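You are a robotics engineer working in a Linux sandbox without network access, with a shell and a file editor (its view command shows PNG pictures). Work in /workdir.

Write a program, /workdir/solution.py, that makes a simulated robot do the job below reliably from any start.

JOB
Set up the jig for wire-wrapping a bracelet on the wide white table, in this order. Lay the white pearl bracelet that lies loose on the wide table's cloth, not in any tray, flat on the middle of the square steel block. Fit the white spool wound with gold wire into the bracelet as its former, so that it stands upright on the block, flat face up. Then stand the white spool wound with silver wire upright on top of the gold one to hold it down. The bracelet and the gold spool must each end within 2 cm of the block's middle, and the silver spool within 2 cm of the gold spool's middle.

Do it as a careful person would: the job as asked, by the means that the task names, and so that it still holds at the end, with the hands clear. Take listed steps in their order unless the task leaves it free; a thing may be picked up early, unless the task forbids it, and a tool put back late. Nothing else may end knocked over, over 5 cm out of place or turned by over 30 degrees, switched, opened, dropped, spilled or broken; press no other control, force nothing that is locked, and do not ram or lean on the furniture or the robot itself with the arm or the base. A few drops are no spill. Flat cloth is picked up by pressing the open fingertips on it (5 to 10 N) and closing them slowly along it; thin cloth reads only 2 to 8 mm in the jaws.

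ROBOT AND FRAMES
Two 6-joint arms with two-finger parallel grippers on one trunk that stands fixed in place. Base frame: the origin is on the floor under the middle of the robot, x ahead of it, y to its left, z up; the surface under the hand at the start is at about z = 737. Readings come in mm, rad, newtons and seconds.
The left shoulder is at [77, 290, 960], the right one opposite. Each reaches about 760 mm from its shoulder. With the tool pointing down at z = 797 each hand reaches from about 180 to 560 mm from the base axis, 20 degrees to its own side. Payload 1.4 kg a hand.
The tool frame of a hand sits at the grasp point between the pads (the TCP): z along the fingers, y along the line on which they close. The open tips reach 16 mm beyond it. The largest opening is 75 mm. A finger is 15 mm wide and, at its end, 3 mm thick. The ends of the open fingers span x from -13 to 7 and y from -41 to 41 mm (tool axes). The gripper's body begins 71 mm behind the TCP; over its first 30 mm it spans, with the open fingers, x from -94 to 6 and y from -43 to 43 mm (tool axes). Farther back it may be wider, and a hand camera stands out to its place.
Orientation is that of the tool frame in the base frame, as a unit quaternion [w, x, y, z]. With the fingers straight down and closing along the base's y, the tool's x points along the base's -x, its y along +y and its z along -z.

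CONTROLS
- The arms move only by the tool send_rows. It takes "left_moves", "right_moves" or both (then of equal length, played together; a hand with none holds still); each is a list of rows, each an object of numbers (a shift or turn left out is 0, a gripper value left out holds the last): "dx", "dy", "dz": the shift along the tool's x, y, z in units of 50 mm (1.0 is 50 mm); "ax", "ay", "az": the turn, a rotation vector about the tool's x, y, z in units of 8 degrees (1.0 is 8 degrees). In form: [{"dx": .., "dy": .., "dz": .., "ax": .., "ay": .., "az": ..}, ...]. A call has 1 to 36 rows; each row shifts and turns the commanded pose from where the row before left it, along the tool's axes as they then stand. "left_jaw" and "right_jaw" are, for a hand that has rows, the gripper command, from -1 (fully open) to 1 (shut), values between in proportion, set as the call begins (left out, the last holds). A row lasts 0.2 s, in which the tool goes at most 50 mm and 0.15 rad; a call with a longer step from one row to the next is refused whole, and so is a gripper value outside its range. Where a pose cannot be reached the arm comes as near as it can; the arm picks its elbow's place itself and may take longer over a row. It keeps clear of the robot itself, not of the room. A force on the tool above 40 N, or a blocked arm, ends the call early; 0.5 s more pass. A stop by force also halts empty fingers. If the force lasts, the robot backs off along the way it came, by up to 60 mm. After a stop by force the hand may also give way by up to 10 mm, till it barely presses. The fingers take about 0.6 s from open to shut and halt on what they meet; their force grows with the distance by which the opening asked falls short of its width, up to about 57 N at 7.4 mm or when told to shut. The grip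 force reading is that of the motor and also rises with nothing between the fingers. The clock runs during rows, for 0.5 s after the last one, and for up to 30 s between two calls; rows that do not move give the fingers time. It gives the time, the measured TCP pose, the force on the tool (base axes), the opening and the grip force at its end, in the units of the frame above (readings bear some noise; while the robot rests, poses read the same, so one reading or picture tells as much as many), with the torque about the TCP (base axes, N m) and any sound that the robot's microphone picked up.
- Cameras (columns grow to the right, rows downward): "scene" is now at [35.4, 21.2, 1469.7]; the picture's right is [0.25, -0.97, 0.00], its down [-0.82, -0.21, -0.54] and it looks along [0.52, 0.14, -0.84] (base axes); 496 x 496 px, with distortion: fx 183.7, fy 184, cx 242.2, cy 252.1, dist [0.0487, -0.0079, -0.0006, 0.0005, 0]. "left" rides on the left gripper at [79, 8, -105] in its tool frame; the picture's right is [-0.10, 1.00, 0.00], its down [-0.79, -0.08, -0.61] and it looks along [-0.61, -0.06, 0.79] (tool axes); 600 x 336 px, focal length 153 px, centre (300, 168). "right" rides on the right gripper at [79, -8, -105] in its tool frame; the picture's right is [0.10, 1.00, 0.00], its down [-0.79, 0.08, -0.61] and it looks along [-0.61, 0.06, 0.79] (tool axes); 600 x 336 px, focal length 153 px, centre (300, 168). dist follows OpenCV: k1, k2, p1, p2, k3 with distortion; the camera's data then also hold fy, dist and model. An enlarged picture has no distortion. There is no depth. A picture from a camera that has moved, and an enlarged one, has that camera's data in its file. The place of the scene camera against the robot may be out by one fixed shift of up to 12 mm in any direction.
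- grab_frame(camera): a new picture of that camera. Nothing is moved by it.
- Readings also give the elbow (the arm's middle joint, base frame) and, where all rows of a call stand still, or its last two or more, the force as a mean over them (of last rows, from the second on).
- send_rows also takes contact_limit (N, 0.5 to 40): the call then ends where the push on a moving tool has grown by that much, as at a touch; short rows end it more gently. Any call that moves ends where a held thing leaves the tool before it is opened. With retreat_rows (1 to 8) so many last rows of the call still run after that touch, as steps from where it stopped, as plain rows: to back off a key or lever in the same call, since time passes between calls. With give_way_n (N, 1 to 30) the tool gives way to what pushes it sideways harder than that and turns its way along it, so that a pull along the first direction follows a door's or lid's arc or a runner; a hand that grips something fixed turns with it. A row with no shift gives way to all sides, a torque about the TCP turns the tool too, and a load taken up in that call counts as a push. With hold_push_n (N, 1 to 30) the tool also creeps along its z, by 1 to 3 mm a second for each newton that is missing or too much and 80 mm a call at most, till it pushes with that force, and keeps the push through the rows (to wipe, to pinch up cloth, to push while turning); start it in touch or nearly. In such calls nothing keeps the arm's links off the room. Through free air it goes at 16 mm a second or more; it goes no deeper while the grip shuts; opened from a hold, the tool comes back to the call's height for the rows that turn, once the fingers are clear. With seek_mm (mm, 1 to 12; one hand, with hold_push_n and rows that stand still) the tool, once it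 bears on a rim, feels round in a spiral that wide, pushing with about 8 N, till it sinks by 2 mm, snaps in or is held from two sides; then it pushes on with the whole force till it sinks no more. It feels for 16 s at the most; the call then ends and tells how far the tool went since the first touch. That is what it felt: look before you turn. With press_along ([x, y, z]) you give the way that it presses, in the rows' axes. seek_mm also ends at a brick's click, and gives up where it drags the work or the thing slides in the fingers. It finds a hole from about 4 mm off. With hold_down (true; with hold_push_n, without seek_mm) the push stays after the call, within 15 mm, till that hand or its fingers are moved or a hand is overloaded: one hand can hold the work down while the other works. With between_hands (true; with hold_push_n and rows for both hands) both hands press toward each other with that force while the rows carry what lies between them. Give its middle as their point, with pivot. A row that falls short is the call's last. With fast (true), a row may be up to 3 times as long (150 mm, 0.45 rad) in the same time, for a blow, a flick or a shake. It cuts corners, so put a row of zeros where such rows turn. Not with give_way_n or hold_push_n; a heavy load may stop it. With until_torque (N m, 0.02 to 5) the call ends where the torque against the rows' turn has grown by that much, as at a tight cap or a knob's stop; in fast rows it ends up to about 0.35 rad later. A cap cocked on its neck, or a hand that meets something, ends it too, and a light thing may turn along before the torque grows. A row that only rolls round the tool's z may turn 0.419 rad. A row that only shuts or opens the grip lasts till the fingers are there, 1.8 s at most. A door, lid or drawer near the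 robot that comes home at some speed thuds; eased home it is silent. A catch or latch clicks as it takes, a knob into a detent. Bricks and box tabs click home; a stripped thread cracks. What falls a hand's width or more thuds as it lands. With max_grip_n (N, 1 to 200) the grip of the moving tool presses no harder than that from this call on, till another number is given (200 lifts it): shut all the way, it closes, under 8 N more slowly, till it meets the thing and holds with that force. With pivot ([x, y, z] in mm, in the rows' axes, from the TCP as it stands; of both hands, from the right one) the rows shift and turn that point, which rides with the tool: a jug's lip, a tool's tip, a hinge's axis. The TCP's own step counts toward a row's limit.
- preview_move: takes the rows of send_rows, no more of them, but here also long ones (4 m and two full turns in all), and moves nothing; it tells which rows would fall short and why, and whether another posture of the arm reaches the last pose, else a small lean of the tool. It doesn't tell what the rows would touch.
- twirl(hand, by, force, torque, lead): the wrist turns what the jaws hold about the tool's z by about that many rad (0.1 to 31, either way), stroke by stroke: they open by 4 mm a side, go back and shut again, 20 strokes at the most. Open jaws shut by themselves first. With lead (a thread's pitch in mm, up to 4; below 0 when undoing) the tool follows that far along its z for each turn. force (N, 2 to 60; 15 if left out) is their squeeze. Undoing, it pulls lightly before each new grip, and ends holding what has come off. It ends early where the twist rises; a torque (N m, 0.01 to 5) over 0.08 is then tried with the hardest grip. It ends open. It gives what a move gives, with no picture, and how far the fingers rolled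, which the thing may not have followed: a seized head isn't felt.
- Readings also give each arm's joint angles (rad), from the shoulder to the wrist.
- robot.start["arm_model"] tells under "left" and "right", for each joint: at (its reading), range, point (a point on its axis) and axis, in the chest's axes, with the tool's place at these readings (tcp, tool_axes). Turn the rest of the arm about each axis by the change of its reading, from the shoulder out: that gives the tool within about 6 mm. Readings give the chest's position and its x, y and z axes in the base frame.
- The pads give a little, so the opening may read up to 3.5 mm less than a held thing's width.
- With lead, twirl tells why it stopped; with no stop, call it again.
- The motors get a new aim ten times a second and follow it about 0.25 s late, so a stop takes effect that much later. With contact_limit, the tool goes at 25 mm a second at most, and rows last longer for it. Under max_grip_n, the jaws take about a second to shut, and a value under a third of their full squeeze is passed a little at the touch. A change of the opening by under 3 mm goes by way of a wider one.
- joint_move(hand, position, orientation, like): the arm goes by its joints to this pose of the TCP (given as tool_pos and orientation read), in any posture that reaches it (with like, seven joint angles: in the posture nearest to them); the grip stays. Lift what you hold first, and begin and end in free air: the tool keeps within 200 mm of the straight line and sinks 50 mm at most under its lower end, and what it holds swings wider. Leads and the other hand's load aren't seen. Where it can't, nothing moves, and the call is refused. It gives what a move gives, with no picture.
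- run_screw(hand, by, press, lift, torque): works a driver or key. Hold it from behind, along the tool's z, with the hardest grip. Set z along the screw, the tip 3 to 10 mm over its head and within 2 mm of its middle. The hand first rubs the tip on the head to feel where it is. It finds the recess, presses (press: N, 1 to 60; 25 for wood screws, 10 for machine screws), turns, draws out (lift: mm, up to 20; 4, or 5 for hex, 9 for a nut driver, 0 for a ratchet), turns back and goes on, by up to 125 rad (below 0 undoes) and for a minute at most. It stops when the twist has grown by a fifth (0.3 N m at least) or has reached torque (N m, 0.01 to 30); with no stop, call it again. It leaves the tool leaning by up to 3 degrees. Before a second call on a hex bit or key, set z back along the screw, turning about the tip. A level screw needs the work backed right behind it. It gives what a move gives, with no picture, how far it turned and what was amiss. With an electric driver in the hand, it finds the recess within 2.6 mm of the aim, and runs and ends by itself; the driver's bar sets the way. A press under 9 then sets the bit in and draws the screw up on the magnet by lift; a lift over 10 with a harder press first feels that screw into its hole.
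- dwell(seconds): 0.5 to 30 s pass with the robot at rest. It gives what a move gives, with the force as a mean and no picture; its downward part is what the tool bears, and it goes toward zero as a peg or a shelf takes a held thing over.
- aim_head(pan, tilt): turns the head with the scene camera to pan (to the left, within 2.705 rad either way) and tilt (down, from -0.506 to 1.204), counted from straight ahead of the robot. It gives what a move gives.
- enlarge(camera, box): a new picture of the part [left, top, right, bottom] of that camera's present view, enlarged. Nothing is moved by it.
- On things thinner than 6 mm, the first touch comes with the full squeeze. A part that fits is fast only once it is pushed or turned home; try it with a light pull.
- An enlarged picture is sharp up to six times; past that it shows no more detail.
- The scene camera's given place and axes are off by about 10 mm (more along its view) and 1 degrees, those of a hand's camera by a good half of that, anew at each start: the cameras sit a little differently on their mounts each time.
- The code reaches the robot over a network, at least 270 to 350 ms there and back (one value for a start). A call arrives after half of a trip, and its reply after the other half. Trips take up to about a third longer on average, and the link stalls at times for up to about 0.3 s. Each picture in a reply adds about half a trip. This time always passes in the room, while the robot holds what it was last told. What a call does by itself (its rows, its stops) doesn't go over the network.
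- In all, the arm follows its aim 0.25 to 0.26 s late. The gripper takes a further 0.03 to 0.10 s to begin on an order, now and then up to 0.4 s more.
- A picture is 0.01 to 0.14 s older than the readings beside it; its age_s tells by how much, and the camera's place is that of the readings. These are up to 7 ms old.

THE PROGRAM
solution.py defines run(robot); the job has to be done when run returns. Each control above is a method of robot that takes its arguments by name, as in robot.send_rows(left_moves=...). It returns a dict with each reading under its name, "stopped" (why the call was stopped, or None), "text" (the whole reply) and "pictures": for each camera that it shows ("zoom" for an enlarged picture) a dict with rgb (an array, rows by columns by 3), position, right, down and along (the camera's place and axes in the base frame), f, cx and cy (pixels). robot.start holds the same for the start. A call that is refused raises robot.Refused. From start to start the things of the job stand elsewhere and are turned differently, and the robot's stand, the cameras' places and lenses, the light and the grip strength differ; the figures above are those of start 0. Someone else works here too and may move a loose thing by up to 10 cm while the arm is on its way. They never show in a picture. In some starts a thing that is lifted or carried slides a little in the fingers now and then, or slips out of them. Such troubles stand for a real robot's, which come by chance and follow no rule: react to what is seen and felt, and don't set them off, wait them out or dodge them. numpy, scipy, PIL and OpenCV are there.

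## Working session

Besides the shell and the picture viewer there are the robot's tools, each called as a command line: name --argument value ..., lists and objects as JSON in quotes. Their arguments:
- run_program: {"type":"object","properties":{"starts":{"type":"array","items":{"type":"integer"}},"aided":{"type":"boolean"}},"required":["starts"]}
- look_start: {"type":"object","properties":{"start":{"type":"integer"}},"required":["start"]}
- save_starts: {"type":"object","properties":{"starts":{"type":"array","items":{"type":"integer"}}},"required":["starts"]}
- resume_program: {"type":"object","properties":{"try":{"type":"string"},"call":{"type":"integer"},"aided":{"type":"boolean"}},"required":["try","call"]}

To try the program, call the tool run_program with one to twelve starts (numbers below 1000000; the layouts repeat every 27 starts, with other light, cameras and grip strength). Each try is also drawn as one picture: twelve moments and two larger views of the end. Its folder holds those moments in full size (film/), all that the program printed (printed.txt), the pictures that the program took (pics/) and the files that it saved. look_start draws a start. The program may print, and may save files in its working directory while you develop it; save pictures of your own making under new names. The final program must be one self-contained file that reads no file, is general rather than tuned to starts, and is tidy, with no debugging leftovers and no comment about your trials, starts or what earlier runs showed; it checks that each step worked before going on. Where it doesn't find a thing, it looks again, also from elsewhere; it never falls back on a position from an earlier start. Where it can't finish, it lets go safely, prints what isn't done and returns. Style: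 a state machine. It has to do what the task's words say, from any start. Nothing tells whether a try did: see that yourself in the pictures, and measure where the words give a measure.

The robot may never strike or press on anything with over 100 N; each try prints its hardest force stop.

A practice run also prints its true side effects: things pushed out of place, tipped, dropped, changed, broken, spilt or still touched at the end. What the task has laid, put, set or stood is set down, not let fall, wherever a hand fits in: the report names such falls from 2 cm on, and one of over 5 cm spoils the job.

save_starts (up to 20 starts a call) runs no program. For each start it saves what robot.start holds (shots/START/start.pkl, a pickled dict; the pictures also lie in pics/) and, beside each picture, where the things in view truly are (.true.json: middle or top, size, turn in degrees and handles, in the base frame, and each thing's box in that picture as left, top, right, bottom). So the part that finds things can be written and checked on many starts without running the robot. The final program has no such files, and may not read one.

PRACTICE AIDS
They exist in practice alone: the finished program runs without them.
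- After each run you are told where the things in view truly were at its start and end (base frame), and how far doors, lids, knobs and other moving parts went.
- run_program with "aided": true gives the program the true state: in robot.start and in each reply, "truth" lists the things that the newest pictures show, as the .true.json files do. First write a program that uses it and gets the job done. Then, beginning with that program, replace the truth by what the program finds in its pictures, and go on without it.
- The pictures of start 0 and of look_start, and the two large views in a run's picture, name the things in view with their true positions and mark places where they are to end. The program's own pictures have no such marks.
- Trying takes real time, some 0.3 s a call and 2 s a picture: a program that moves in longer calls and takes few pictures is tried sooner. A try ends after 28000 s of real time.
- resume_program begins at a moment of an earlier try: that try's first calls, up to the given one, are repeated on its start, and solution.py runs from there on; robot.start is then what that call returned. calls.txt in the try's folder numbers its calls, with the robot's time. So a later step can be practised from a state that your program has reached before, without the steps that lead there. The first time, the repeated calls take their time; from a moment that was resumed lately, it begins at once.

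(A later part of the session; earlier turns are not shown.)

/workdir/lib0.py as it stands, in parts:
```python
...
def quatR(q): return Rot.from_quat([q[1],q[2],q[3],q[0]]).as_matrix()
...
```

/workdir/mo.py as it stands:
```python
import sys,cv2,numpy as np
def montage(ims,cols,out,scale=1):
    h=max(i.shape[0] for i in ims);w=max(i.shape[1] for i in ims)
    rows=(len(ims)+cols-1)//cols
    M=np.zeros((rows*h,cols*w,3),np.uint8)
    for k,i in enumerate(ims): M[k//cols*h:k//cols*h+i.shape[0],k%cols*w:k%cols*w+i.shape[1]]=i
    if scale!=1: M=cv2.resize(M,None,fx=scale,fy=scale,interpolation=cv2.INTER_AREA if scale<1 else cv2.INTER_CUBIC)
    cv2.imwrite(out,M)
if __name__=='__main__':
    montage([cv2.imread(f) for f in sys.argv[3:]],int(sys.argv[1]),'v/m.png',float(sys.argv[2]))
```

View /workdir/v/m.png

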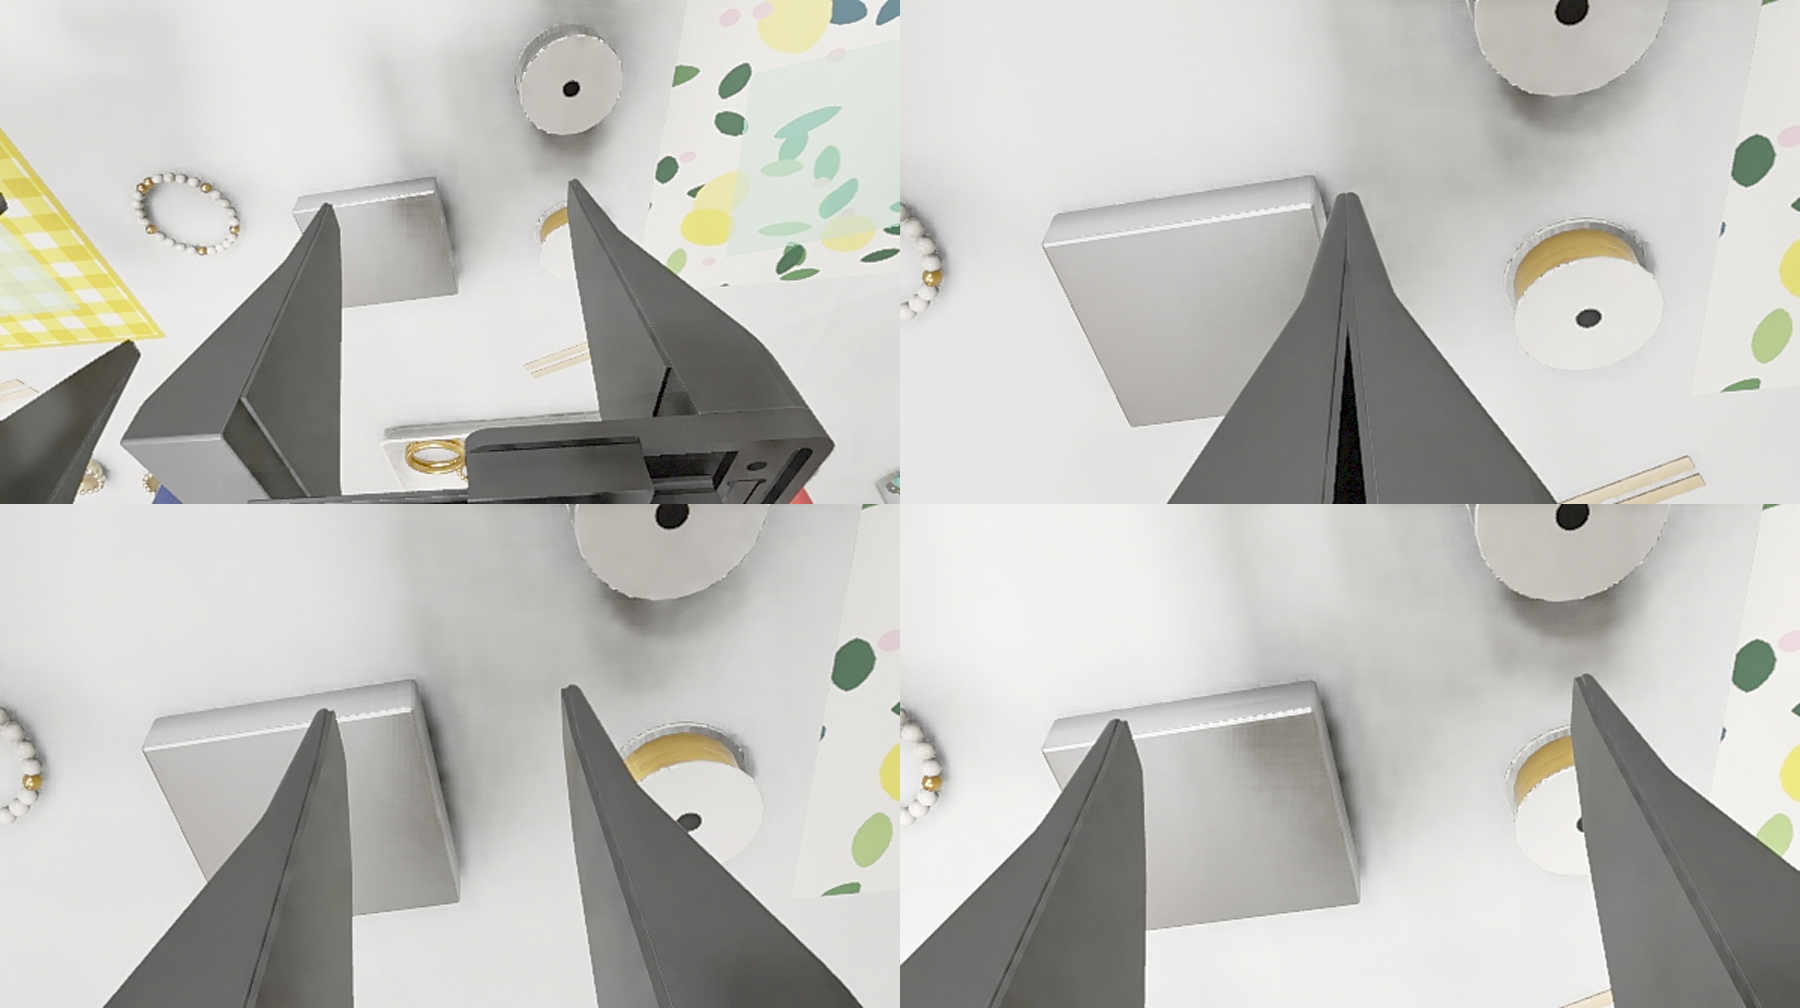

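```bash
cd /workdir; cat > fing2.py <<'E'
import pickle,numpy as np
from lib0 import *
from scipy.optimize import least_squares
L=[e for e in pickle.load(open('runs/004_start1/log.pkl','rb')) if e.get('cam')=='left']
def toolcam(p,st,h):
    t=np.array(st[h+'_tool_pos']);R=quatR(st[h+'_orientation'])
    return R.T@(p['position']-t),np.array([p['right'],p['down'],p['along']])@R
p=L[1]['r']['pictures']['zoom'];C,A=toolcam(p,L[1]['state'],'left')
off={1:(900,0),2:(0,504),3:(900,504),0:(0,0)}
pts=[(1,-1,'to',1339,195),(1,1,'to',1355,194),(1,-1,'kn',1305,296),(1,1,'kn',1393,293),(1,-1,'lo',1168,503),(1,1,'lo',1555,503),
(2,-1,'to',319,712),(2,-1,'ti',334,712),(2,-1,'kn',257,829),(2,-1,'ic',346,765),(2,-1,'li',353,1007),(2,-1,'lo',106,1007),
(2,1,'ti',563,689),(2,1,'to',577,686),(2,1,'kn',640,786),(2,1,'ic',563,740),(2,1,'li',605,1007),(2,1,'lo',880,1007),
(3,-1,'to',1112,721),(3,-1,'ti',1127,721),(3,-1,'kn',1036,831),(3,-1,'ic',1142,772),(3,-1,'li',1145,1007),(3,-1,'lo',900,965),
(3,1,'ti',1574,679),(3,1,'to',1589,675),(3,1,'kn',1673,775),(3,1,'ic',1571,722),(3,1,'li',1614,1007),(3,1,'lo',1800,871),
(0,-1,'bs',121,442),(0,1,'bs',834,447),(0,-1,'li',340,490),(0,1,'li',598,410),(0,-1,'lo',141,407),(0,1,'lo',770,350)]
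def un(x):
    return dict(ti=np.array([7,0,16.]),to=np.array([x[0],x[1],x[2]]),kn=x[3:6],ic=np.array([x[6],0,x[7]]),lo=np.array([x[8],x[9],-60]),li=np.array([x[10],x[11],-60]),bs=x[12:15]),x[15:18],x[18:21]
def f(x):
    P,dC,w=un(x);r=[]
    for k,s,n,u,v in pts:
        p=L[k]['r']['pictures']['zoom'];uv=(np.array([u,v])-off[k]+.5)/1.5-.5;W=L[k]['state']['left_grip_width']/2
        def pr(X):
            X=np.array([X[0],s*(X[1]+W),X[2]]);c=Rot.from_rotvec(w).apply(A@(X-C-dC));return np.array([p['cx'],p['cy']])+p['f']*c[:2]/c[2]
        if n in('lo','li'):
            a=pr(P['kn' if n=='lo' else 'ic']);b=pr(P[n]);t=(b-a)/np.linalg.norm(b-a);d=uv-a;r.append(t[0]*d[1]-t[1]*d[0])
        else: r+=list(pr(P[n])-uv)
    return np.r_[r,w/.008,(x[0]-7)/1,(x[2]-16)/1]
r=least_squares(f,[7,3,16,5,10,-20,-8,14,0,25,-60,0,0,30,-70,0,0,0,0,0,0],loss='soft_l1')
print(un(r.x),np.degrees(r.x[18:]));print(r.fun)
print([pickle.load(open(f'shots/{s}/start.pkl','rb'))['pictures']['left']['f'] for s in range(8)],[pickle.load(open(f'shots/{s}/start.pkl','rb'))['pictures']['scene']['f'] for s in range(27)])
E
python3 fing2.py
```

```text
({'ti': array([ 7.,  0., 16.]), 'to': array([ 8.3,  1.8, 14.6]), 'kn': array([ 10. ,   6.2, -14.2]), 'ic': array([-3.8,  0. , 16.5]), 'lo': array([ 10.9,  24.9, -60. ]), 'li': array([-80.2,   4.6, -60. ]), 'bs': array([-12.3,  37.2, -59.1])}, array([ 5.4, -0.5,  1.5]), array([-0., -0., -0.])) [-0.  -0.3 -0.8]
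[-2.5  0.5  2.3 -0.3 -2.7  4.6  0.3  1.1 -0.2  0.7  1.6 -0.9  0.1 -0.5  5.1 -6.7  0.  -2.7 -0.6  0.4 -0.2  0.3 -1.7  0.3 -4.   0.1  0.7  0.6 -1.6
 -8.1  0.1  0.  -0.5  0.4 -1.1 -0.3  0.6 -1.   0.1 -0.1  1.1 -0.2 -0.   0.3  0.2 -0.8  0.4  6.   1.6 -0.3  0.1 30.3 -0.1 -2.3  2.5  0.8 -0.9  1.2
 -0.1 -0.7 -1.8  1.3 -1.4]
[153.0, 153.0, 153.0, 153.0, 153.0, 153.0, 153.0, 153.0] [183.7, 211.3, 234.2, 191.0, 246.2, 227.5, 252.2, 201.7, 194.3, 193.7, 197.2, 215.4, 230.1, 221.0, 206.2, 220.4, 217.0, 179.8, 199.7, 194.2, 196.5, 252.8, 225.7, 251.3, 235.9, 187.4, 254.8]
```

```bash
cd /workdir; mkdir -p src; cat > src/a_head.py <<'E'
"""Sets up the wire-wrapping jig: bracelet on the block, gold spool in it, silver spool on top.

The scene camera tells roughly where the things are. Each hand then measures them with its own
camera, by fitting their outlines to the edges in enlarged pictures, and steers the held thing
onto its seat by what it sees of both. Lengths are in mm and angles in rad.
"""
from collections import namedtuple

import cv2
import numpy as np
from scipy.spatial.transform import Rotation

UP = np.array([0.0, 0.0, 1.0])
TABLE_Z = 745.0


# ---------------------------------------------------------------- geometry

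def turn(vector):
    """The rotation matrix of a rotation vector."""
    return Rotation.from_rotvec(vector).as_matrix()


def turn_vector(matrix):
    return Rotation.from_matrix(matrix).as_rotvec()


def unit(v):
    return v / np.maximum(np.linalg.norm(v, axis=-1, keepdims=True), 1e-9)


def flat(v):
    return v * np.array([1.0, 1.0, 0.0])


def length(v):
    return float(np.linalg.norm(v))


def tipping(a, b):
    """The shortest rotation vector that takes direction a to direction b."""
    axis = np.cross(a, b)
    return unit(axis) * np.arctan2(length(axis), a @ b)


class Pose:
    """A place p and an orientation R."""

    def __init__(self, p, R=None):
        self.p = np.array(p, float)
        self.R = np.eye(3) if R is None else R

    def __matmul__(self, other):
        return Pose(self.outward(other.p), self.R @ other.R)

    def inverse(self):
        return Pose(-self.p @ self.R, self.R.T)

    def outward(self, points):
        return points @ self.R.T + self.p

    def inward(self, points):
        return (points - self.p) @ self.R

    def shifted(self, by):
        return Pose(self.p + by, self.R)

    def turned(self, vector, about):
        R = turn(vector)
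        return Pose(about + R @ (self.p - about), R @ self.R)

    @property
    def axis(self):
        return self.R[:, 2]


E
cat > src/b_shapes.py <<'E'
# ---------------------------------------------------------------- shapes
# A shape's origin is the middle of its underside. Its outline is a set of edge samples: a point,
# a tangent that keeps the inside on the viewer's left, the picture channel in which the edge
# shows, and whether that channel rises (+1) or falls (-1) outward (0: either way).

LIGHT, GOLD = 0, 1
Outline = namedtuple("Outline", "points tangents channel sign")


def samples(points, tangents, channel, sign):
    count = len(points)
    return Outline(points, tangents, np.full(count, channel), np.full(count, sign))


def joined(parts):
    return Outline(*(np.concatenate(column) for column in zip(*parts)))


def chosen(outline, keep):
    return Outline(*(column[keep] for column in outline))


def circle(radius, z, count, start=0.0, span=2 * np.pi):
    """Points and tangents of a level arc."""
    angle = start + span * (np.arange(count) + 0.5) / count
    cos, sin = np.cos(angle), np.sin(angle)
    return np.c_[radius * cos, radius * sin, np.full(count, z)], np.c_[-sin, cos, 0 * cos]


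def line(a, b, count):
    a, b = np.array(a, float), np.array(b, float)
    share = (np.arange(count)[:, None] + 0.5) / count
    return a + share * (b - a), np.tile(unit(b - a), (count, 1))


def behind_cylinder(points, eye, radius, low, high):
    """Which points an upright cylinder round the z axis hides from the eye."""
    ray = unit(eye - points)
    rise = np.where(np.abs(ray[:, 2]) < 1e-6, 1e-6, ray[:, 2])
    ends = np.sort([(low - points[:, 2]) / rise, (high - points[:, 2]) / rise], axis=0)
    first = np.maximum(ends[0], 0.0)
    nearest = -np.sum(flat(points) * ray, axis=1) / (np.sum(flat(ray) ** 2, axis=1) + 1e-9)
    inside = points + ray * np.clip(nearest, first, np.maximum(first, ends[1]))[:, None]
    return (ends[1] > first) & (np.linalg.norm(flat(inside), axis=1) < radius)


class Bracelet:
    """A ring of 26 beads, every fifth one golden."""

    height, radius, string, bead = 8.0, 37.0, 33.0, 3.9
    face = height / 2
    turns = np.radians(np.arange(0, 360, 5))
    beads = circle(string, face, 26)[0]
    golden = np.arange(26) % 5 == 0

    def hides(self, points, eye, margin=0.0):
        ray = unit(eye - points)
        to_bead = self.beads[None] - points[:, None]
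        ahead = np.einsum("pbk,pk->pb", to_bead, ray)
        aside = np.sum(to_bead ** 2, axis=2) - ahead ** 2
        return np.any((ahead > 0) & (aside < (self.bead + margin) ** 2), axis=1)

    def outline(self, eye, coarse):
        rim, along = circle(self.bead, 0.0, 14)
        parts = []
        for middle, golden in zip(self.beads, self.golden):
            if golden or not coarse:
                toward = unit(eye - middle)
                right = unit(np.cross(UP, toward))
                axes = np.array([right, np.cross(toward, right), toward])
                parts.append(samples(middle + rim @ axes, along @ axes,
                                     GOLD if golden else LIGHT, -1))
        outline = joined(parts)
        lifted = outline.points + 0.5 * unit(eye - outline.points)
        return chosen(outline, ~self.hides(lifted, eye, -0.05))

    def score(self, plan, yaw):
        beads = self.beads @ turn(UP * yaw).T
        plain = np.vstack([beads[~self.golden], circle(20, 0, 6)[0], circle(46, 0, 10)[0]])
        return plan.mean("gold", beads[self.golden]) - 1.5 * plan.mean("gold", plain)


class Spool:
    """Two white flanges with wire between them and a dark hole down the middle."""

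    height, radius, flange, wire, hole = 26.0, 27.9, 1.8, 24.8, 5.0
    face = height
    turns = [0.0]

    def __init__(self, golden):
        self.golden = golden

    def hides(self, points, eye, margin=0.0):
        return (behind_cylinder(points, eye, self.wire + margin, 0.0, self.height)
                | behind_cylinder(points, eye, self.radius + margin, -margin, self.flange)
                | behind_cylinder(points, eye, self.radius + margin,
                                  self.height - self.flange, self.height + margin))

    def near_arc(self, eye, radius, z, count):
        half = np.arccos(min(radius / max(length(flat(eye)), 1e-6), 0.9))
        return circle(radius, z, count, np.arctan2(eye[1], eye[0]) - half, 2 * half)

    def outline(self, eye, coarse):
        under_top = self.height - self.flange
        away = np.arctan2(-eye[1], -eye[0])
        wire_edge = (GOLD, -1) if self.golden else (LIGHT, 0)
        foot = self.near_arc(eye, self.wire, self.flange, 30)
        left, right = flat(self.near_arc(eye, self.wire, 0.0, 200)[0][[0, -1]])
        below_top = self.near_arc(eye, self.radius, under_top, 30)
        parts = [samples(*circle(self.hole, self.height, 24), LIGHT, 1),
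                 samples(*circle(self.radius, self.height, 36, away - 1.7, 3.4), LIGHT, 0),
                 samples(*below_top, *((GOLD, 1) if self.golden else (LIGHT, -1))),
                 samples(*foot, *wire_edge),
                 samples(*line(left + UP * under_top, left + UP * self.flange, 12), *wire_edge),
                 samples(*line(right + UP * self.flange, right + UP * under_top, 12), *wire_edge)]
        if not coarse:
            parts.append(samples(*self.near_arc(eye, self.radius, 0.0, 30), LIGHT, -1))
        outline = joined(parts)
        lifted = outline.points + 0.3 * unit(eye - outline.points)
        return chosen(outline, ~self.hides(lifted, eye, -0.1))

    def band(self, eye):
        """Points on the part of the wire that faces the eye and is not hidden."""
        points = np.vstack([self.near_arc(eye, self.wire, z, 12)[0][2:-2] for z in (5, 8, 11, 14)])
        return points[~self.hides(points + 4 * unit(eye - points), eye)]

    def score(self, plan, yaw):
        face = np.vstack([circle(11, 0, 12)[0], circle(19, 0, 16)[0]])
        depth = plan.mean("light", face) - plan.mean("light", circle(2, 0, 4)[0])
        return (0.5 * np.minimum(depth, 1.2) + 0.6 * plan.edges(*circle(self.radius, 0, 48))
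                - plan.mean("colour", face) - plan.mean("rough", face))


class Block:
    """The square steel block."""

    height, radius, half = 20.0, 71.0, 49.6
    face = height
    turns = np.radians(np.arange(0, 90, 5))
    corners = half * np.array([[1, -1, 0], [1, 1, 0], [-1, 1, 0], [-1, -1, 0]], float)

    def sides(self):
        return zip(self.corners, np.roll(self.corners, -1, axis=0))

    def outline(self, eye, coarse):
        top = UP * (self.height - 0.4)
        facing = [eye @ unit(a + b) > self.half + 5 for a, b in self.sides()]
        parts = []
        for i, (a, b) in enumerate(self.sides()):
            parts.append(samples(*line(a + top, b + top, 24), LIGHT, 0))
            if facing[i] and not coarse:
                parts.append(samples(*line(a, b, 12), LIGHT, 0))
            if facing[i] != facing[i - 1]:
                parts.append(samples(*line(a, a + top, 5), LIGHT, 0))
        return joined(parts)

    def score(self, plan, yaw):
        R = turn(UP * yaw)
        sides = [plan.edges(*line(R @ a, R @ b, 16)) for a, b in self.sides()]
        face = np.vstack([circle(42, 0, 12)[0], circle(56, 0, 12)[0]])
        return (np.mean(sides, axis=0) + np.min(sides, axis=0)) / 2 - plan.mean("colour", face)


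class Fingers:
    """The two fingers at some opening, in the tool frame."""

    # One finger as seen from the hand's camera; y is counted from its gripping face.
    contour = np.array([[-80, 4, -60], [-3.8, 0, 16.5], [7, 0, 16], [7.6, 2, 15.2],
                        [10, 6.2, -14.2], [10.9, 24.9, -60], [5, 40, -75]])

    def __init__(self, opening):
        one = self.contour + [0, opening / 2, 0]
        self.both = [one, (one * [1, -1, 1])[::-1]]

    def outline(self, eye, coarse):
        parts = []
        for contour in self.both:
            for a, b in zip(contour, contour[1:]):
                points, tangents = line(a, b, int(length(b - a) / 2) + 4)
                parts.append(chosen(samples(points, -tangents, LIGHT, 1), points[:, 2] > -12))
        return joined(parts)


E
cat > src/c_vision.py <<'E'
# ---------------------------------------------------------------- vision

Fit = namedtuple("Fit", "pose quality seen")


def blurred(image, sigma):
    return cv2.GaussianBlur(image, (0, 0), sigma)


def sampled(image, pixels):
    """The image's values at pixel places given as rows by columns by 2."""
    return cv2.remap(image, pixels.astype(np.float32), None, cv2.INTER_LINEAR,
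                     borderMode=cv2.BORDER_REPLICATE)


class View:
    """One picture without distortion, with its camera and the channels used for fitting."""

    def __init__(self, picture, shift=0.0):
        axes = np.array([picture["right"], picture["down"], picture["along"]]).T
        self.camera = Pose(picture["position"] + shift, Rotation.from_matrix(axes).as_matrix())
        self.f = picture["f"]
        self.middle = np.array([picture["cx"], picture["cy"]])
        rgb = blurred(picture["rgb"].astype(np.float32), 0.8)
        grey = rgb.mean(axis=2)
        tint = np.ptp(rgb, axis=2) / (grey + 1)
        white = (tint <= np.quantile(tint, 0.6)) & (grey >= np.quantile(grey, 0.3))
        if white.any():
            cast = np.median(rgb[white], axis=0) + 1
            rgb *= cast.mean() / cast
        red, blue = rgb[..., 0], rgb[..., 2]
        self.light = np.log(grey + 15)
        self.gold = np.clip((red - blue) / (red + blue + 25) / 0.4, 0, 1)
        self.colour = np.clip(np.ptp(rgb, axis=2) / (grey + 25) / 0.5 - 0.2, 0, 1)
        self.blind = np.ones(grey.shape, np.uint8)
        self.blind[3:-3, 3:-3] = 0

    def project(self, points):
        local = self.camera.inward(points)
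        return self.middle + self.f * local[..., :2] / np.maximum(local[..., 2:], 1.0)

    def scale(self, point):
        """Pixels to the mm at a point."""
        return self.f / max(self.camera.inward(point)[2], 30.0)

    def blank(self, polygon, margin):
        """Leaves out the part of the picture that a polygon in space covers."""
        corners = [np.round(self.project(polygon)).astype(np.int32)]
        cv2.fillPoly(self.blind, corners, 1)
        cv2.polylines(self.blind, corners, True, 1, int(2 * margin * self.scale(polygon[2])) + 1)

    def shows(self, pixels):
        rows, columns = self.blind.shape
        x, y = np.clip(np.round(pixels), 0, [columns - 1, rows - 1]).astype(int).T
        return self.blind[y, x] == 0

    def goldness(self, points):
        pixels = self.project(points)
        pixels = pixels[self.shows(pixels)]
        return float(np.median(sampled(self.gold, pixels[None]))) if len(pixels) > 3 else None

    def edges_near(self, pixels, normals, outline, reach, grain):
        """How far along each normal the best edge lies (pixels), and how clear it is (0 to 1)."""
        step = grain / 2
        offsets = step * np.arange(-np.ceil(reach / step) - 2, np.ceil(reach / step) + 3)
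        across = pixels[:, None] + offsets[None, :, None] * normals[:, None]
        aside = grain * normals[:, None, ::-1] * [1, -1]
        light, gold = (sum(sampled(image, across + k * aside) for k in (-1, 0, 1)) / 3
                       for image in (self.light, self.gold))
        profile = np.where(outline.channel[:, None] == GOLD, 0.4 * gold, light)
        slope = profile[:, 2:] - profile[:, :-2]
        sign = outline.sign[:, None]
        slope = np.where(sign == 0, np.abs(slope), sign * slope)
        before, here, after = slope[:, :-2], slope[:, 1:-1], slope[:, 2:]
        offsets = offsets[2:-2]
        clear = np.where((here >= before) & (here > after) & (here > 0),
                         here / (np.abs(here) + 0.03), 0.0)
        best = np.argmax(clear * np.exp(-0.7 * (offsets / reach) ** 2), axis=1)
        at = np.arange(len(best)), best
        bend = np.minimum(before[at] - 2 * here[at] + after[at], -1e-6)
        return offsets[best] + step * np.clip((before[at] - after[at]) / (2 * bend), -1, 1), clear[at]


class Plan:
    """A picture redrawn as seen from straight above a level plane."""

    cell = 1.5

    def __init__(self, view, middle, extent):
        x, y = (np.arange(-half, half, self.cell) for half in np.broadcast_to(extent, 2))
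        self.places = middle + np.stack([*np.meshgrid(x, y), np.zeros((len(y), len(x)))], axis=-1)
        pixels = view.project(self.places)
        self.shown = view.shows(pixels.reshape(-1, 2)).reshape(pixels.shape[:2])
        soften = max(0.3, 0.3 * self.cell * view.scale(middle))
        light, gold, colour = (sampled(blurred(image, soften), pixels)
                               for image in (view.light, view.gold, view.colour))
        dy, dx = np.gradient(light)
        steep = dx * dx + dy * dy
        weight = self.shown / (steep + 0.02 ** 2)
        maps = {"light": light, "gold": blurred(gold * self.shown, 0.7), "colour": colour,
                "rough": steep / (steep + 0.1 ** 2) * self.shown,
                "straight": 1.5 * blurred((dx * dx - dy * dy) * weight, 1.2),
                "slanted": 1.5 * blurred(2 * dx * dy * weight, 1.2)}
        self.border = int(75 / self.cell)
        self.maps = {name: np.pad(image.astype(np.float32), self.border, mode="edge")
                     for name, image in maps.items()}

    def mean(self, name, offsets, weights=None):
        """For each place, the mean of a map over the points at these offsets from it."""
        rows, columns = self.shown.shape
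        total = np.zeros((rows, columns), np.float32)
        cells = np.round(offsets[:, :2] / self.cell).astype(int) + self.border
        for i, (x, y) in enumerate(cells):
            part = self.maps[name][y:y + rows, x:x + columns]
            total += part if weights is None else np.float32(weights[i]) * part
        return total / len(cells)

    def edges(self, offsets, tangents):
        """For each place, how well the edges at these offsets follow the tangents."""
        x, y = tangents[:, 0], tangents[:, 1]
        return self.mean("straight", offsets, y * y - x * x) - self.mean("slanted", offsets, 2 * x * y)


def candidates(view, shape, around, extent, depths=(1.0,), count=4):
    """The likeliest upright poses of a shape within extent of a place, best first."""
    found = []
    for depth in depths:
        middle = view.camera.p + depth * (around + UP * shape.face - view.camera.p)
        plan = Plan(view, middle, np.add(extent, shape.radius))
        scores = np.array([shape.score(plan, yaw) for yaw in shape.turns])
        best = scores.max(axis=0)
        peaks = best >= cv2.dilate(best, np.ones((15, 15)))
        peaks &= np.all(np.abs(plan.places - middle)[..., :2] <= extent, axis=-1) & (best > 0.05)
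        for y, x in sorted(np.argwhere(peaks), key=lambda at: -best[tuple(at)])[:count]:
            yaw = shape.turns[scores[:, y, x].argmax()]
            found.append((best[y, x], Pose(plan.places[y, x] - UP * shape.face, turn(UP * yaw))))
    return [pose for _, pose in sorted(found, key=lambda pair: -pair[0])[:count]]


def fit(view, shape, guess, spread=20.0, lean=0.05, covers=(), reaches=(6, 4, 2.5, 1.5, 1, 0.8, 0.8)):
    """Moves a guessed pose till the shape's outline lies on the picture's edges.

    spread and lean tell how far the place and the axis may be off; covers are other things, as
    (shape, pose), that may hide parts of it. The quality is the share of the outline in sight that
    has found a clear edge, and seen is the share that is in sight.
    """
    pose, eye = guess, view.camera.p
    firmness = 1 / np.r_[np.broadcast_to(spread, 3), np.broadcast_to(lean, 3)]
    if np.ndim(lean) == 0:
        firmness[5] = 1.0
    for reach in reaches:
        scale = view.scale(pose.p)
        grain = max(1.0, 0.3 * scale)
        outline = shape.outline(pose.inward(eye), reach > 2)
        points = pose.outward(outline.points)
        keep = view.shows(view.project(points))
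        for other, place in covers:
            keep &= ~other.hides(place.inward(points), place.inward(eye), 0.7)
        if keep.sum() < 12:
            return Fit(guess, 0.0, 0.0)
        outline, points = chosen(outline, keep), points[keep]
        pixels = view.project(points)
        along = unit(view.project(points + 0.1 * outline.tangents @ pose.R.T) - pixels)
        normals = along[:, ::-1] * [-1, 1]
        reach = max(reach * scale, 1.5)
        gaps, clear = view.edges_near(pixels, normals, outline, reach, grain)

        local = view.camera.inward(points)
        slant = -np.sum(normals * local[:, :2], axis=1) / local[:, 2]
        pull = (np.c_[normals, slant] * view.f / local[:, 2:]) @ view.camera.R.T
        effect = np.c_[pull, np.cross(points - pose.p, pull)]
        strayed = np.r_[pose.p - guess.p, turn_vector(pose.R @ guess.R.T)]
        noise, left = reach / 3, gaps
        for loosened in (3, 2, 1, 1):
            weights = clear ** 2 / (1 + (left / (loosened * noise)) ** 2) ** 2
            weights *= 60 / len(gaps) / noise ** 2
            step = np.linalg.solve(effect.T @ (weights[:, None] * effect) + np.diag(firmness ** 2),
                                   effect.T @ (weights * gaps) - firmness ** 2 * strayed)
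            left = gaps - effect @ step
        pose = Pose(pose.p + step[:3], turn(step[3:]) @ pose.R)
    quality = np.mean(clear * np.exp(-(left / max(0.4 * scale, 0.7)) ** 2))
    return Fit(pose, float(quality), float(keep.mean()))


E
cat > build.sh <<'E'
#!/bin/bash
cd /workdir; cat src/[a-f]_*.py > core.py
if [ "$1" = final ]; then cp core.py solution.py; else cat core.py src/z_dev.py > solution.py; fi
E
chmod +x build.sh; touch src/z_dev.py; ./build.sh
cat > dbg.py <<'E'
import pickle,cv2,numpy as np,time
from core import *
from mo import montage
from lib0 import quatR
np.set_printoptions(precision=1,suppress=True,linewidth=170)
def draw(pic,view,items,zoom=1,crop=None,size=None):
    im=pic['rgb'][...,::-1].copy()
    im[view.blind>0,0]=np.minimum(255,im[view.blind>0,0].astype(int)+50)
    o=np.zeros(2)
    if crop is not None:
        c=view.project(crop[0]);h=int(crop[1]*view.scale(crop[0]));o=np.round(c-h)
        im=cv2.warpAffine(im,np.array([[1,0,-o[0]],[0,1,-o[1]]],float),(2*h,2*h));zoom=size/(2*h)
    im=cv2.resize(im,None,fx=zoom,fy=zoom,interpolation=cv2.INTER_CUBIC)
    for shape,pose in items:
        ol=shape.outline(pose.inward(view.camera.p),False)
        for (u,v),ch in zip((view.project(pose.outward(ol.points))-o+.5)*zoom-.5,ol.channel):
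            cv2.circle(im,(int(u*8),int(v*8)),8,(255,0,0) if ch else (0,0,255),-1,cv2.LINE_AA,3)
    return im
def label(im,t):
    cv2.putText(im,t,(3,14),0,.45,(0,0,0),3);cv2.putText(im,t,(3,14),0,.45,(0,255,255),1);return im
def tool(st,h): return Pose(st[h+'_tool_pos'],quatR(st[h+'_orientation']))
E
cat > t_scene.py <<'E'
from dbg import *
ims=[]
for s in (0,4,8,17,33,40):
    L=pickle.load(open(f'runs/006_start{s}/log.pkl','rb'))
    pic=[e for e in L if e['tag']=='survey'][0]['r']['pictures']['zoom'];v=View(pic)
    T=[e['thing'] for e in L if e['tag']=='close'];items=[]
    for n,sh in (('ring',Bracelet()),('block',Block()),('spool',Spool(True)),('spool',Spool(False))):
        t0=time.time();out=[]
        for c in candidates(v,sh,np.array([490,0,745.]),(260,300)):
            f=fit(v,sh,c,(20,20,.5),.005)
            d=min((f.pose.p-t[1] for t in T if t[0]==n),key=length)[:2]
            g=v.goldness(f.pose.outward(sh.band(f.pose.inward(v.camera.p)))) if n=='spool' else None
            out.append(f"{d if length(d)<40 else 'X'} q{f.quality:.2f}"+(f" g{g:.1f}" if g is not None else ''))
            if f.quality>.35: items.append((sh,f.pose))
        print(s,n,out,round(time.time()-t0,1))
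    ims.append(draw(pic,v,items))
montage(ims,3,'v/m.png')
E
python3 t_scene.py
```

```text
0 ring ['[-0.1  0.6] q0.22', 'X q0.05', 'X q0.06', 'X q0.06'] 0.3
0 block ['[-3.3  1.4] q0.66', 'X q0.17', 'X q0.18', 'X q0.22'] 0.2
0 spool ['[-1.6  3.9] q0.25 g0.0', '[4.8 3.5] q0.29 g1.0', 'X q0.07 g0.0', 'X q0.11 g0.0'] 0.1
0 spool ['[-1.9  4. ] q0.42 g0.0', '[4.7 3.4] q0.44 g1.0', 'X q0.08 g0.0', 'X q0.12 g0.0'] 0.1
4 ring ['[3.1 2.4] q0.20', 'X q0.08', 'X q0.04', 'X q0.05'] 0.2
4 block ['[8.7 0.1] q0.54', 'X q0.10', 'X q0.24', 'X q0.19'] 0.2
4 spool ['[ 4.8 -3.7] q0.15 g0.0', '[ 5.6 -1.3] q0.17 g0.9', 'X q0.08 g0.0', 'X q0.09 g0.0'] 0.1
4 spool ['[ 4.3 -1.9] q0.26 g0.0', '[ 2.7 -0.4] q0.27 g0.7', 'X q0.09 g0.0', 'X q0.11 g0.0'] 0.1
8 ring ['[-0.3 16.3] q0.23', 'X q0.08', 'X q0.11', 'X q0.06'] 0.2
8 block ['[ 7.4 16.8] q0.70', 'X q0.24', 'X q0.22', 'X q0.18'] 0.2
8 spool ['[ 2.4 20.9] q0.22 g0.0', '[12.5 20.4] q0.31 g1.0', 'X q0.10 g0.0', 'X q0.08 g0.0'] 0.1
8 spool ['[ 1.4 20.5] q0.36 g0.0', '[11.2 20.2] q0.43 g1.0', 'X q0.11 g0.0', 'X q0.08 g0.0'] 0.1
17 ring ['[ 7.3 -9.3] q0.25', 'X q0.06', 'X q0.06', 'X q0.05'] 0.2
17 block ['[10.6 -9.5] q0.59', 'X q0.22', 'X q0.22', 'X q0.12'] 0.2
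17 spool ['[10.1 -7.3] q0.24 g0.0', '[11.  -8.6] q0.35 g1.0', 'X q0.11 g0.0', 'X q0.08 g0.0'] 0.1
17 spool ['[10.5 -7.3] q0.38 g0.0', '[11.5 -8.4] q0.44 g1.0', 'X q0.13 g0.0', 'X q0.09 g0.0'] 0.1
33 ring ['[31.3 13. ] q0.25', 'X q0.07', 'X q0.09', 'X q0.07'] 0.2
33 block ['X q0.60', 'X q0.21', 'X q0.21', 'X q0.21'] 0.2
33 spool ['X q0.21 g0.1', 'X q0.35 g1.0', 'X q0.11 g0.0', 'X q0.08 g0.0'] 0.1
33 spool ['X q0.38 g0.1', 'X q0.43 g1.0', 'X q0.13 g0.0', 'X q0.09 g0.0'] 0.1
40 ring ['[-3.6 22.5] q0.23', 'X q0.06', 'X q0.07', 'X q0.05'] 0.2
40 block ['[-5.6 18.3] q0.53', 'X q0.22', 'X q0.22', 'X q0.22'] 0.2
40 spool ['[-0.1 18.1] q0.21 g0.0', '[-1.4 17.9] q0.22 g0.6', 'X q0.11 g0.0', 'X q0.10 g0.0'] 0.1
40 spool ['[ 0.5 17.1] q0.32 g0.0', '[-1.7 17.8] q0.32 g0.6', 'X q0.12 g0.0', 'X q0.11 g0.0'] 0.1
```

```bash
cd /workdir; cat > t_hand.py <<'E'
from dbg import *
import sys
ims=[]
def mount(pic,T,w):
    v=View(pic);f=fit(v,Fingers(w),T,8.,np.full(3,.008),reaches=(12,8,5,3,2,1,.8,.8));return f,v
if __name__=='__main__':
  for s in (0,4,8,17,33,40):
    L=pickle.load(open(f'runs/006_start{s}/log.pkl','rb'))
    truth=None
    for e in L:
        if 'cam' not in e or not e['tag'].startswith('look'):continue
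        h=e['cam'];pic=e['r']['pictures']['zoom'];T=tool(e['state'],h);w=e['state'][h+'_grip_width']
        fm,v=mount(pic,T,w)
        for c in Fingers(w).both: v.blank(fm.pose.outward(c),1.5)
        n,c=e['thing'];name={'ring':'pearl bracelet','block':'steel bench block','spool':'wire spool'}[n]
        tr=[t for t in e['r'].get('truth',[]) if t['name']==name]
        if tr: c=min((np.array(t['centre']) for t in tr),key=lambda x:length(x-c))
        sh={'ring':Bracelet(),'block':Block(),'spool':Spool(False)}[n];c=np.array([c[0],c[1],745.])
        t0=time.time();fs=[]
        for k in candidates(v,sh,c,35,(.88,.94,1,1.06,1.12)):
            if n=='spool': sh=Spool((v.goldness(k.outward(sh.band(k.inward(v.camera.p)))) or 0)>.4)
            fs.append((fit(v,sh,k,15,.06),sh))
        if not fs: print(s,h,n,'none');continue
        f,sh=max(fs,key=lambda f:f[0].quality)
        Rz=np.arctan2(T.R[1,1],T.R[0,1])-np.pi/2;Y=turn(UP*Rz)
        print(s,h[0],e['tag'][4:],n,'mount',T.inward(fm.pose.p),f'{fm.quality:.2f}','err',(f.pose.p-c-(fm.pose.p-T.p))@Y,'lean',np.degrees(tipping(UP,f.pose.axis)@Y)[:2],[round(x[0].quality,2) for x in fs])
        if e['tag']=='look45' and s in(0,4,8): ims.append(draw(pic,v,[(sh,f.pose),(Fingers(w),fm.pose)],crop=(f.pose.p+UP*sh.height/2,sh.radius*1.4),size=380))
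  montage(ims,5,'v/m.png')
E
python3 t_hand.py
```

```text
0 r 100 ring mount [-3.3 -2.9 -5.2] 0.88 err [-2.1  2.6 -6. ] lean [2.1 1.1] [0.36, 0.36, 0.36, 0.24]
0 r 45 ring mount [-3.7 -2.8 -4.9] 0.87 err [-1.2  0.2 -5. ] lean [2.6 1. ] [0.4, 0.4, 0.4, 0.24]
0 r 100 block mount [-3.3 -2.7 -5.4] 0.91 err [  2.    4.3 -10.1] lean [2.6 1.2] [0.46, 0.59, 0.6, 0.46]
0 r 45 block mount [-3.7 -2.1 -5.2] 0.88 err [-0.7  1.9 -6.4] lean [1.7 1.3] [0.71, 0.57, 0.62, 0.48]
0 l 100 block mount [  5.7  -4.4 -16.7] 0.81 err [-3.1 -0.  -4.2] lean [-0.8  1.4] [0.68, 0.54, 0.59, 0.46]
0 l 45 block mount [  5.5  -4.5 -16.3] 0.80 err [-1.5  1.  -2.6] lean [-0.8  1.4] [0.72, 0.51, 0.48, 0.41]
0 l 100 spool mount [  5.7  -3.8 -16.5] 0.79 err [ 0.4 -0.5 -8.1] lean [-1.6  0.5] [0.39, 0.46, 0.39, 0.39]
0 l 45 spool mount [  5.1  -3.2 -16.5] 0.77 err [ 2.3 -0.  -6.5] lean [-0.8  0.4] [0.46, 0.46, 0.46, 0.46]
0 l 100 spool mount [  5.3  -4.3 -16.7] 0.83 err [-2.   1.4 -8.4] lean [0.2 1.5] [0.45, 0.44, 0.45, 0.45]
0 l 45 spool mount [  5.4  -4.3 -16.4] 0.79 err [-1.1  1.8 -5.7] lean [-0.4  1.9] [0.59, 0.59, 0.59, 0.59]
4 r 100 ring mount [-5.4 -3.7  1.4] 0.76 err [ 7.2  1.1 -5.2] lean [-1.3  0. ] [0.25, 0.25, 0.25, 0.25]
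4 r 45 ring mount [-5.4 -4.2  2.1] 0.80 err [ 2.4  2.8 -0.9] lean [-0.5 -1. ] [0.29, 0.29, 0.29, 0.29]
4 r 100 block mount [-5.5 -3.7  1.5] 0.76 err [ 8.   2.  -4.7] lean [-1.9 -0.3] [0.59, 0.6, 0.45, 0.45]
4 r 45 block mount [-5.8 -3.7  2.1] 0.80 err [ 5.9  3.5 -2.8] lean [-1.1 -0.3] [0.67, 0.67, 0.42, 0.44]
4 l 100 block mount [  9.6  -1.4 -14.5] 0.75 err [ 1.   1.8 -6.7] lean [-1.6  1.4] [0.53, 0.46, 0.45, 0.52]
4 l 45 block mount [  9.8  -1.3 -14.8] 0.78 err [ 1.5  1.6 -4.9] lean [-1.   1.1] [0.55, 0.65, 0.49, 0.65]
4 l 100 spool mount [ 10.   -1.4 -14.4] 0.73 err [ 2.7  1.1 -9.3] lean [-0.3 -0.8] [0.3, 0.34, 0.26, 0.3]
4 l 45 spool mount [ 10.1  -1.3 -14.6] 0.78 err [ 2.4  0.7 -6.7] lean [-1.   0.3] [0.36, 0.42, 0.36, 0.36]
4 l 100 spool mount [  9.4  -1.4 -15. ] 0.72 err [ 1.   0.9 -9.4] lean [-0.2  0.1] [0.27, 0.27, 0.23, 0.27]
4 l 45 spool mount [  9.8  -1.8 -14. ] 0.75 err [ 2.5 -3.  -6.1] lean [1.5 0.7] [0.57, 0.58, 0.56, 0.58]
8 r 100 ring mount [-3.2  2.3 -4.2] 0.82 err [ 4.8  6.9 -1.1] lean [ 0.7 -0.5] [0.22, 0.21, 0.21, 0.23]
8 r 45 ring mount [-2.9  2.3 -3.8] 0.81 err [ 3.7  5.9 -0.4] lean [ 0.8 -1.2] [0.27, 0.27, 0.27, 0.27]
8 r 100 block mount [-2.9  2.3 -4.5] 0.84 err [ 9.4  8.1 -0.4] lean [ 1.2 -1.1] [0.66, 0.46, 0.66, 0.66]
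8 r 45 block mount [-3.2  2.4 -4.3] 0.81 err [7.1 6.7 0.8] lean [ 1.  -1.3] [0.69, 0.43, 0.68, 0.36]
8 l 100 block mount [-4.5  2.3  3.9] 0.88 err [ 4.7  2.5 -5.2] lean [1.6 1. ] [0.53, 0.56, 0.69, 0.38]
8 l 45 block mount [-5.   2.3  3.8] 0.88 err [ 4.9 -0.6 -3.3] lean [1.7 0.7] [0.69, 0.53, 0.54, 0.45]
8 l 100 spool mount [-4.7  2.5  4.1] 0.77 err [ 7.9  3.9 -7.9] lean [ 1.2 -0.4] [0.52, 0.52, 0.52, 0.52]
8 l 45 spool mount [-5.   2.6  3.7] 0.83 err [ 7.7  1.1 -4.9] lean [1.6 0.2] [0.57, 0.57, 0.57, 0.57]
8 l 100 spool mount [-4.6  2.6  3.5] 0.89 err [ 3.7  5.1 -7.6] lean [2.7 0.4] [0.47, 0.47, 0.47, 0.32]
8 l 45 spool mount [-3.9  2.2  4.2] 0.84 err [ 4.   2.7 -5. ] lean [2.1 0.9] [0.58, 0.58, 0.36, 0.34]
17 r 100 ring mount [-2.9 -0.2  8.9] 0.78 err [ -3.3  -9.9 -11.8] lean [-2.6  3.5] [0.26, 0.26, 0.09, 0.07]
17 r 45 ring mount [-2.9 -0.2  9.1] 0.80 err [-0.9 -7.1 -8.5] lean [-3.   3.7] [0.31, 0.32, 0.08, 0.11]
17 r 100 block mount [-2.6  0.2  9.2] 0.80 err [ -2.4 -11.9  -8.6] lean [-3.1  3.5] [0.48, 0.7, 0.48, 0.38]
17 r 45 block mount [-2.7  0.1  8.8] 0.76 err [ -5.1 -10.6  -4.2] lean [-0.6 -0.9] [0.53, 0.44, 0.41, 0.34]
17 l 100 block mount [-0.4 -1.8 -0.7] 0.73 err [ 7.8 -6.9  7.1] lean [-1.2 -1.2] [0.75, 0.52, 0.75, 0.24]
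17 l 45 block mount [-0.8 -1.4 -1. ] 0.85 err [18.4 -5.9 -0.8] lean [-1.   0.1] [0.75, 0.78, 0.72, 0.84]
17 l 100 spool mount [-0.  -2.1 -0.7] 0.80 err [11.6 -4.2  0. ] lean [-0.9 -3.4] [0.44, 0.37, 0.44, 0.44]
17 l 45 spool mount [-1.2 -1.9 -1.2] 0.82 err [ 7.6 -3.8  0. ] lean [-0.6 -2.9] [0.51, 0.51, 0.51, 0.51]
17 l 100 spool mount [-0.2 -1.7 -0.9] 0.83 err [ 8.4 -6.5 -1.3] lean [ 0.2 -1.7] [0.34, 0.33, 0.45, 0.32]
17 l 45 spool mount [-1.7 -1.5 -0.9] 0.83 err [ 5.2 -6.3 -0.8] lean [ 0.  -1.5] [0.35, 0.56, 0.33, 0.56]
33 r 100 ring mount [-3.6  0.2 -1. ] 0.81 err [ -5.    4.8 -12.7] lean [-0.1 -0.3] [0.21, 0.2, 0.21, 0.05]
33 r 45 ring mount [-3.7  0.3 -1.1] 0.85 err [-5.7  2.4 -9.7] lean [3.9 2.9] [0.28, 0.28, 0.28, 0.09]
33 r 100 block mount [-3.3  0.3 -0.7] 0.85 err [ -4.3   5.4 -12.4] lean [4.1 2.9] [0.5, 0.55, 0.55, 0.66]
33 r 45 block mount [-4.1  0.3 -1.1] 0.86 err [ -3.1   2.2 -10.1] lean [4.2 2.6] [0.45, 0.45, 0.7, 0.45]
33 l 100 block mount [-3.6 -4.1 -3.9] 0.81 err [ 0.4  4.2 -6.3] lean [0.7 2.3] [0.55, 0.5, 0.6, 0.44]
33 l 45 block mount [-3.3 -3.8 -3.6] 0.79 err [ 3.3  0.9 -8. ] lean [0.8 1.3] [0.49, 0.56, 0.42, 0.4]
33 l 100 spool mount [-3.4 -4.3 -3.6] 0.80 err [  3.6   4.4 -11.3] lean [0.2 0.2] [0.36, 0.36, 0.3, 0.29]
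33 l 45 spool mount [-3.6 -3.8 -3.9] 0.80 err [ 4.2  2.  -8.7] lean [1.4 0.7] [0.44, 0.44, 0.44, 0.44]
33 l 100 spool mount [-3.4 -4.2 -3.8] 0.83 err [  2.9   4.  -12.9] lean [0.5 0.9] [0.3, 0.3, 0.27, 0.31]
33 l 45 spool mount [-3.7 -3.7 -4. ] 0.82 err [ 2.3  2.3 -9.2] lean [1.3 1.9] [0.48, 0.34, 0.36, 0.47]
40 r 100 ring mount [ 7.6  1.5 -7.3] 0.74 err [ 0.8  4.5 -1.7] lean [0.3 0.2] [0.29, 0.29, 0.29, 0.28]
40 r 45 ring mount [ 7.9  1.2 -7.5] 0.75 err [ 0.3  4.3 -0.7] lean [1.2 0.2] [0.41, 0.41, 0.41, 0.41]
40 r 100 block mount [ 8.2  1.3 -7.4] 0.73 err [ 3.1  7.2 -0.2] lean [2.1 0.1] [0.68, 0.69, 0.56, 0.67]
40 r 45 block mount [ 7.7  1.4 -7.6] 0.73 err [ 3.8  7.4 -0. ] lean [ 1.3 -0. ] [0.52, 0.67, 0.52, 0.68]
40 l 100 block mount [ 5.4  1.9 -6.4] 0.79 err [-4.8  2.1 -5.8] lean [-1.6  3.6] [0.5, 0.56, 0.68, 0.47]
40 l 45 block mount [ 5.1  2.1 -6.2] 0.78 err [-2.3  2.7 -5.3] lean [-1.4  3. ] [0.72, 0.54, 0.6, 0.45]
40 l 100 spool mount [ 5.3  2.  -6.5] 0.77 err [ -2.5  -0.1 -11.1] lean [-1.4  1.4] [0.42, 0.42, 0.42, 0.48]
40 l 45 spool mount [ 5.5  2.2 -6.2] 0.80 err [-0.9  0.5 -8.8] lean [-1.   1.9] [0.51, 0.59, 0.31, 0.52]
40 l 100 spool mount [ 5.5  2.1 -6.6] 0.81 err [-5.1  2.1 -9.4] lean [0.3 3.1] [0.36, 0.36, 0.36, 0.25]
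40 l 45 spool mount [ 5.4  2.  -6.3] 0.81 err [-3.4  1.9 -7.9] lean [-1.1  2.6] [0.55, 0.53, 0.54, 0.31]
```

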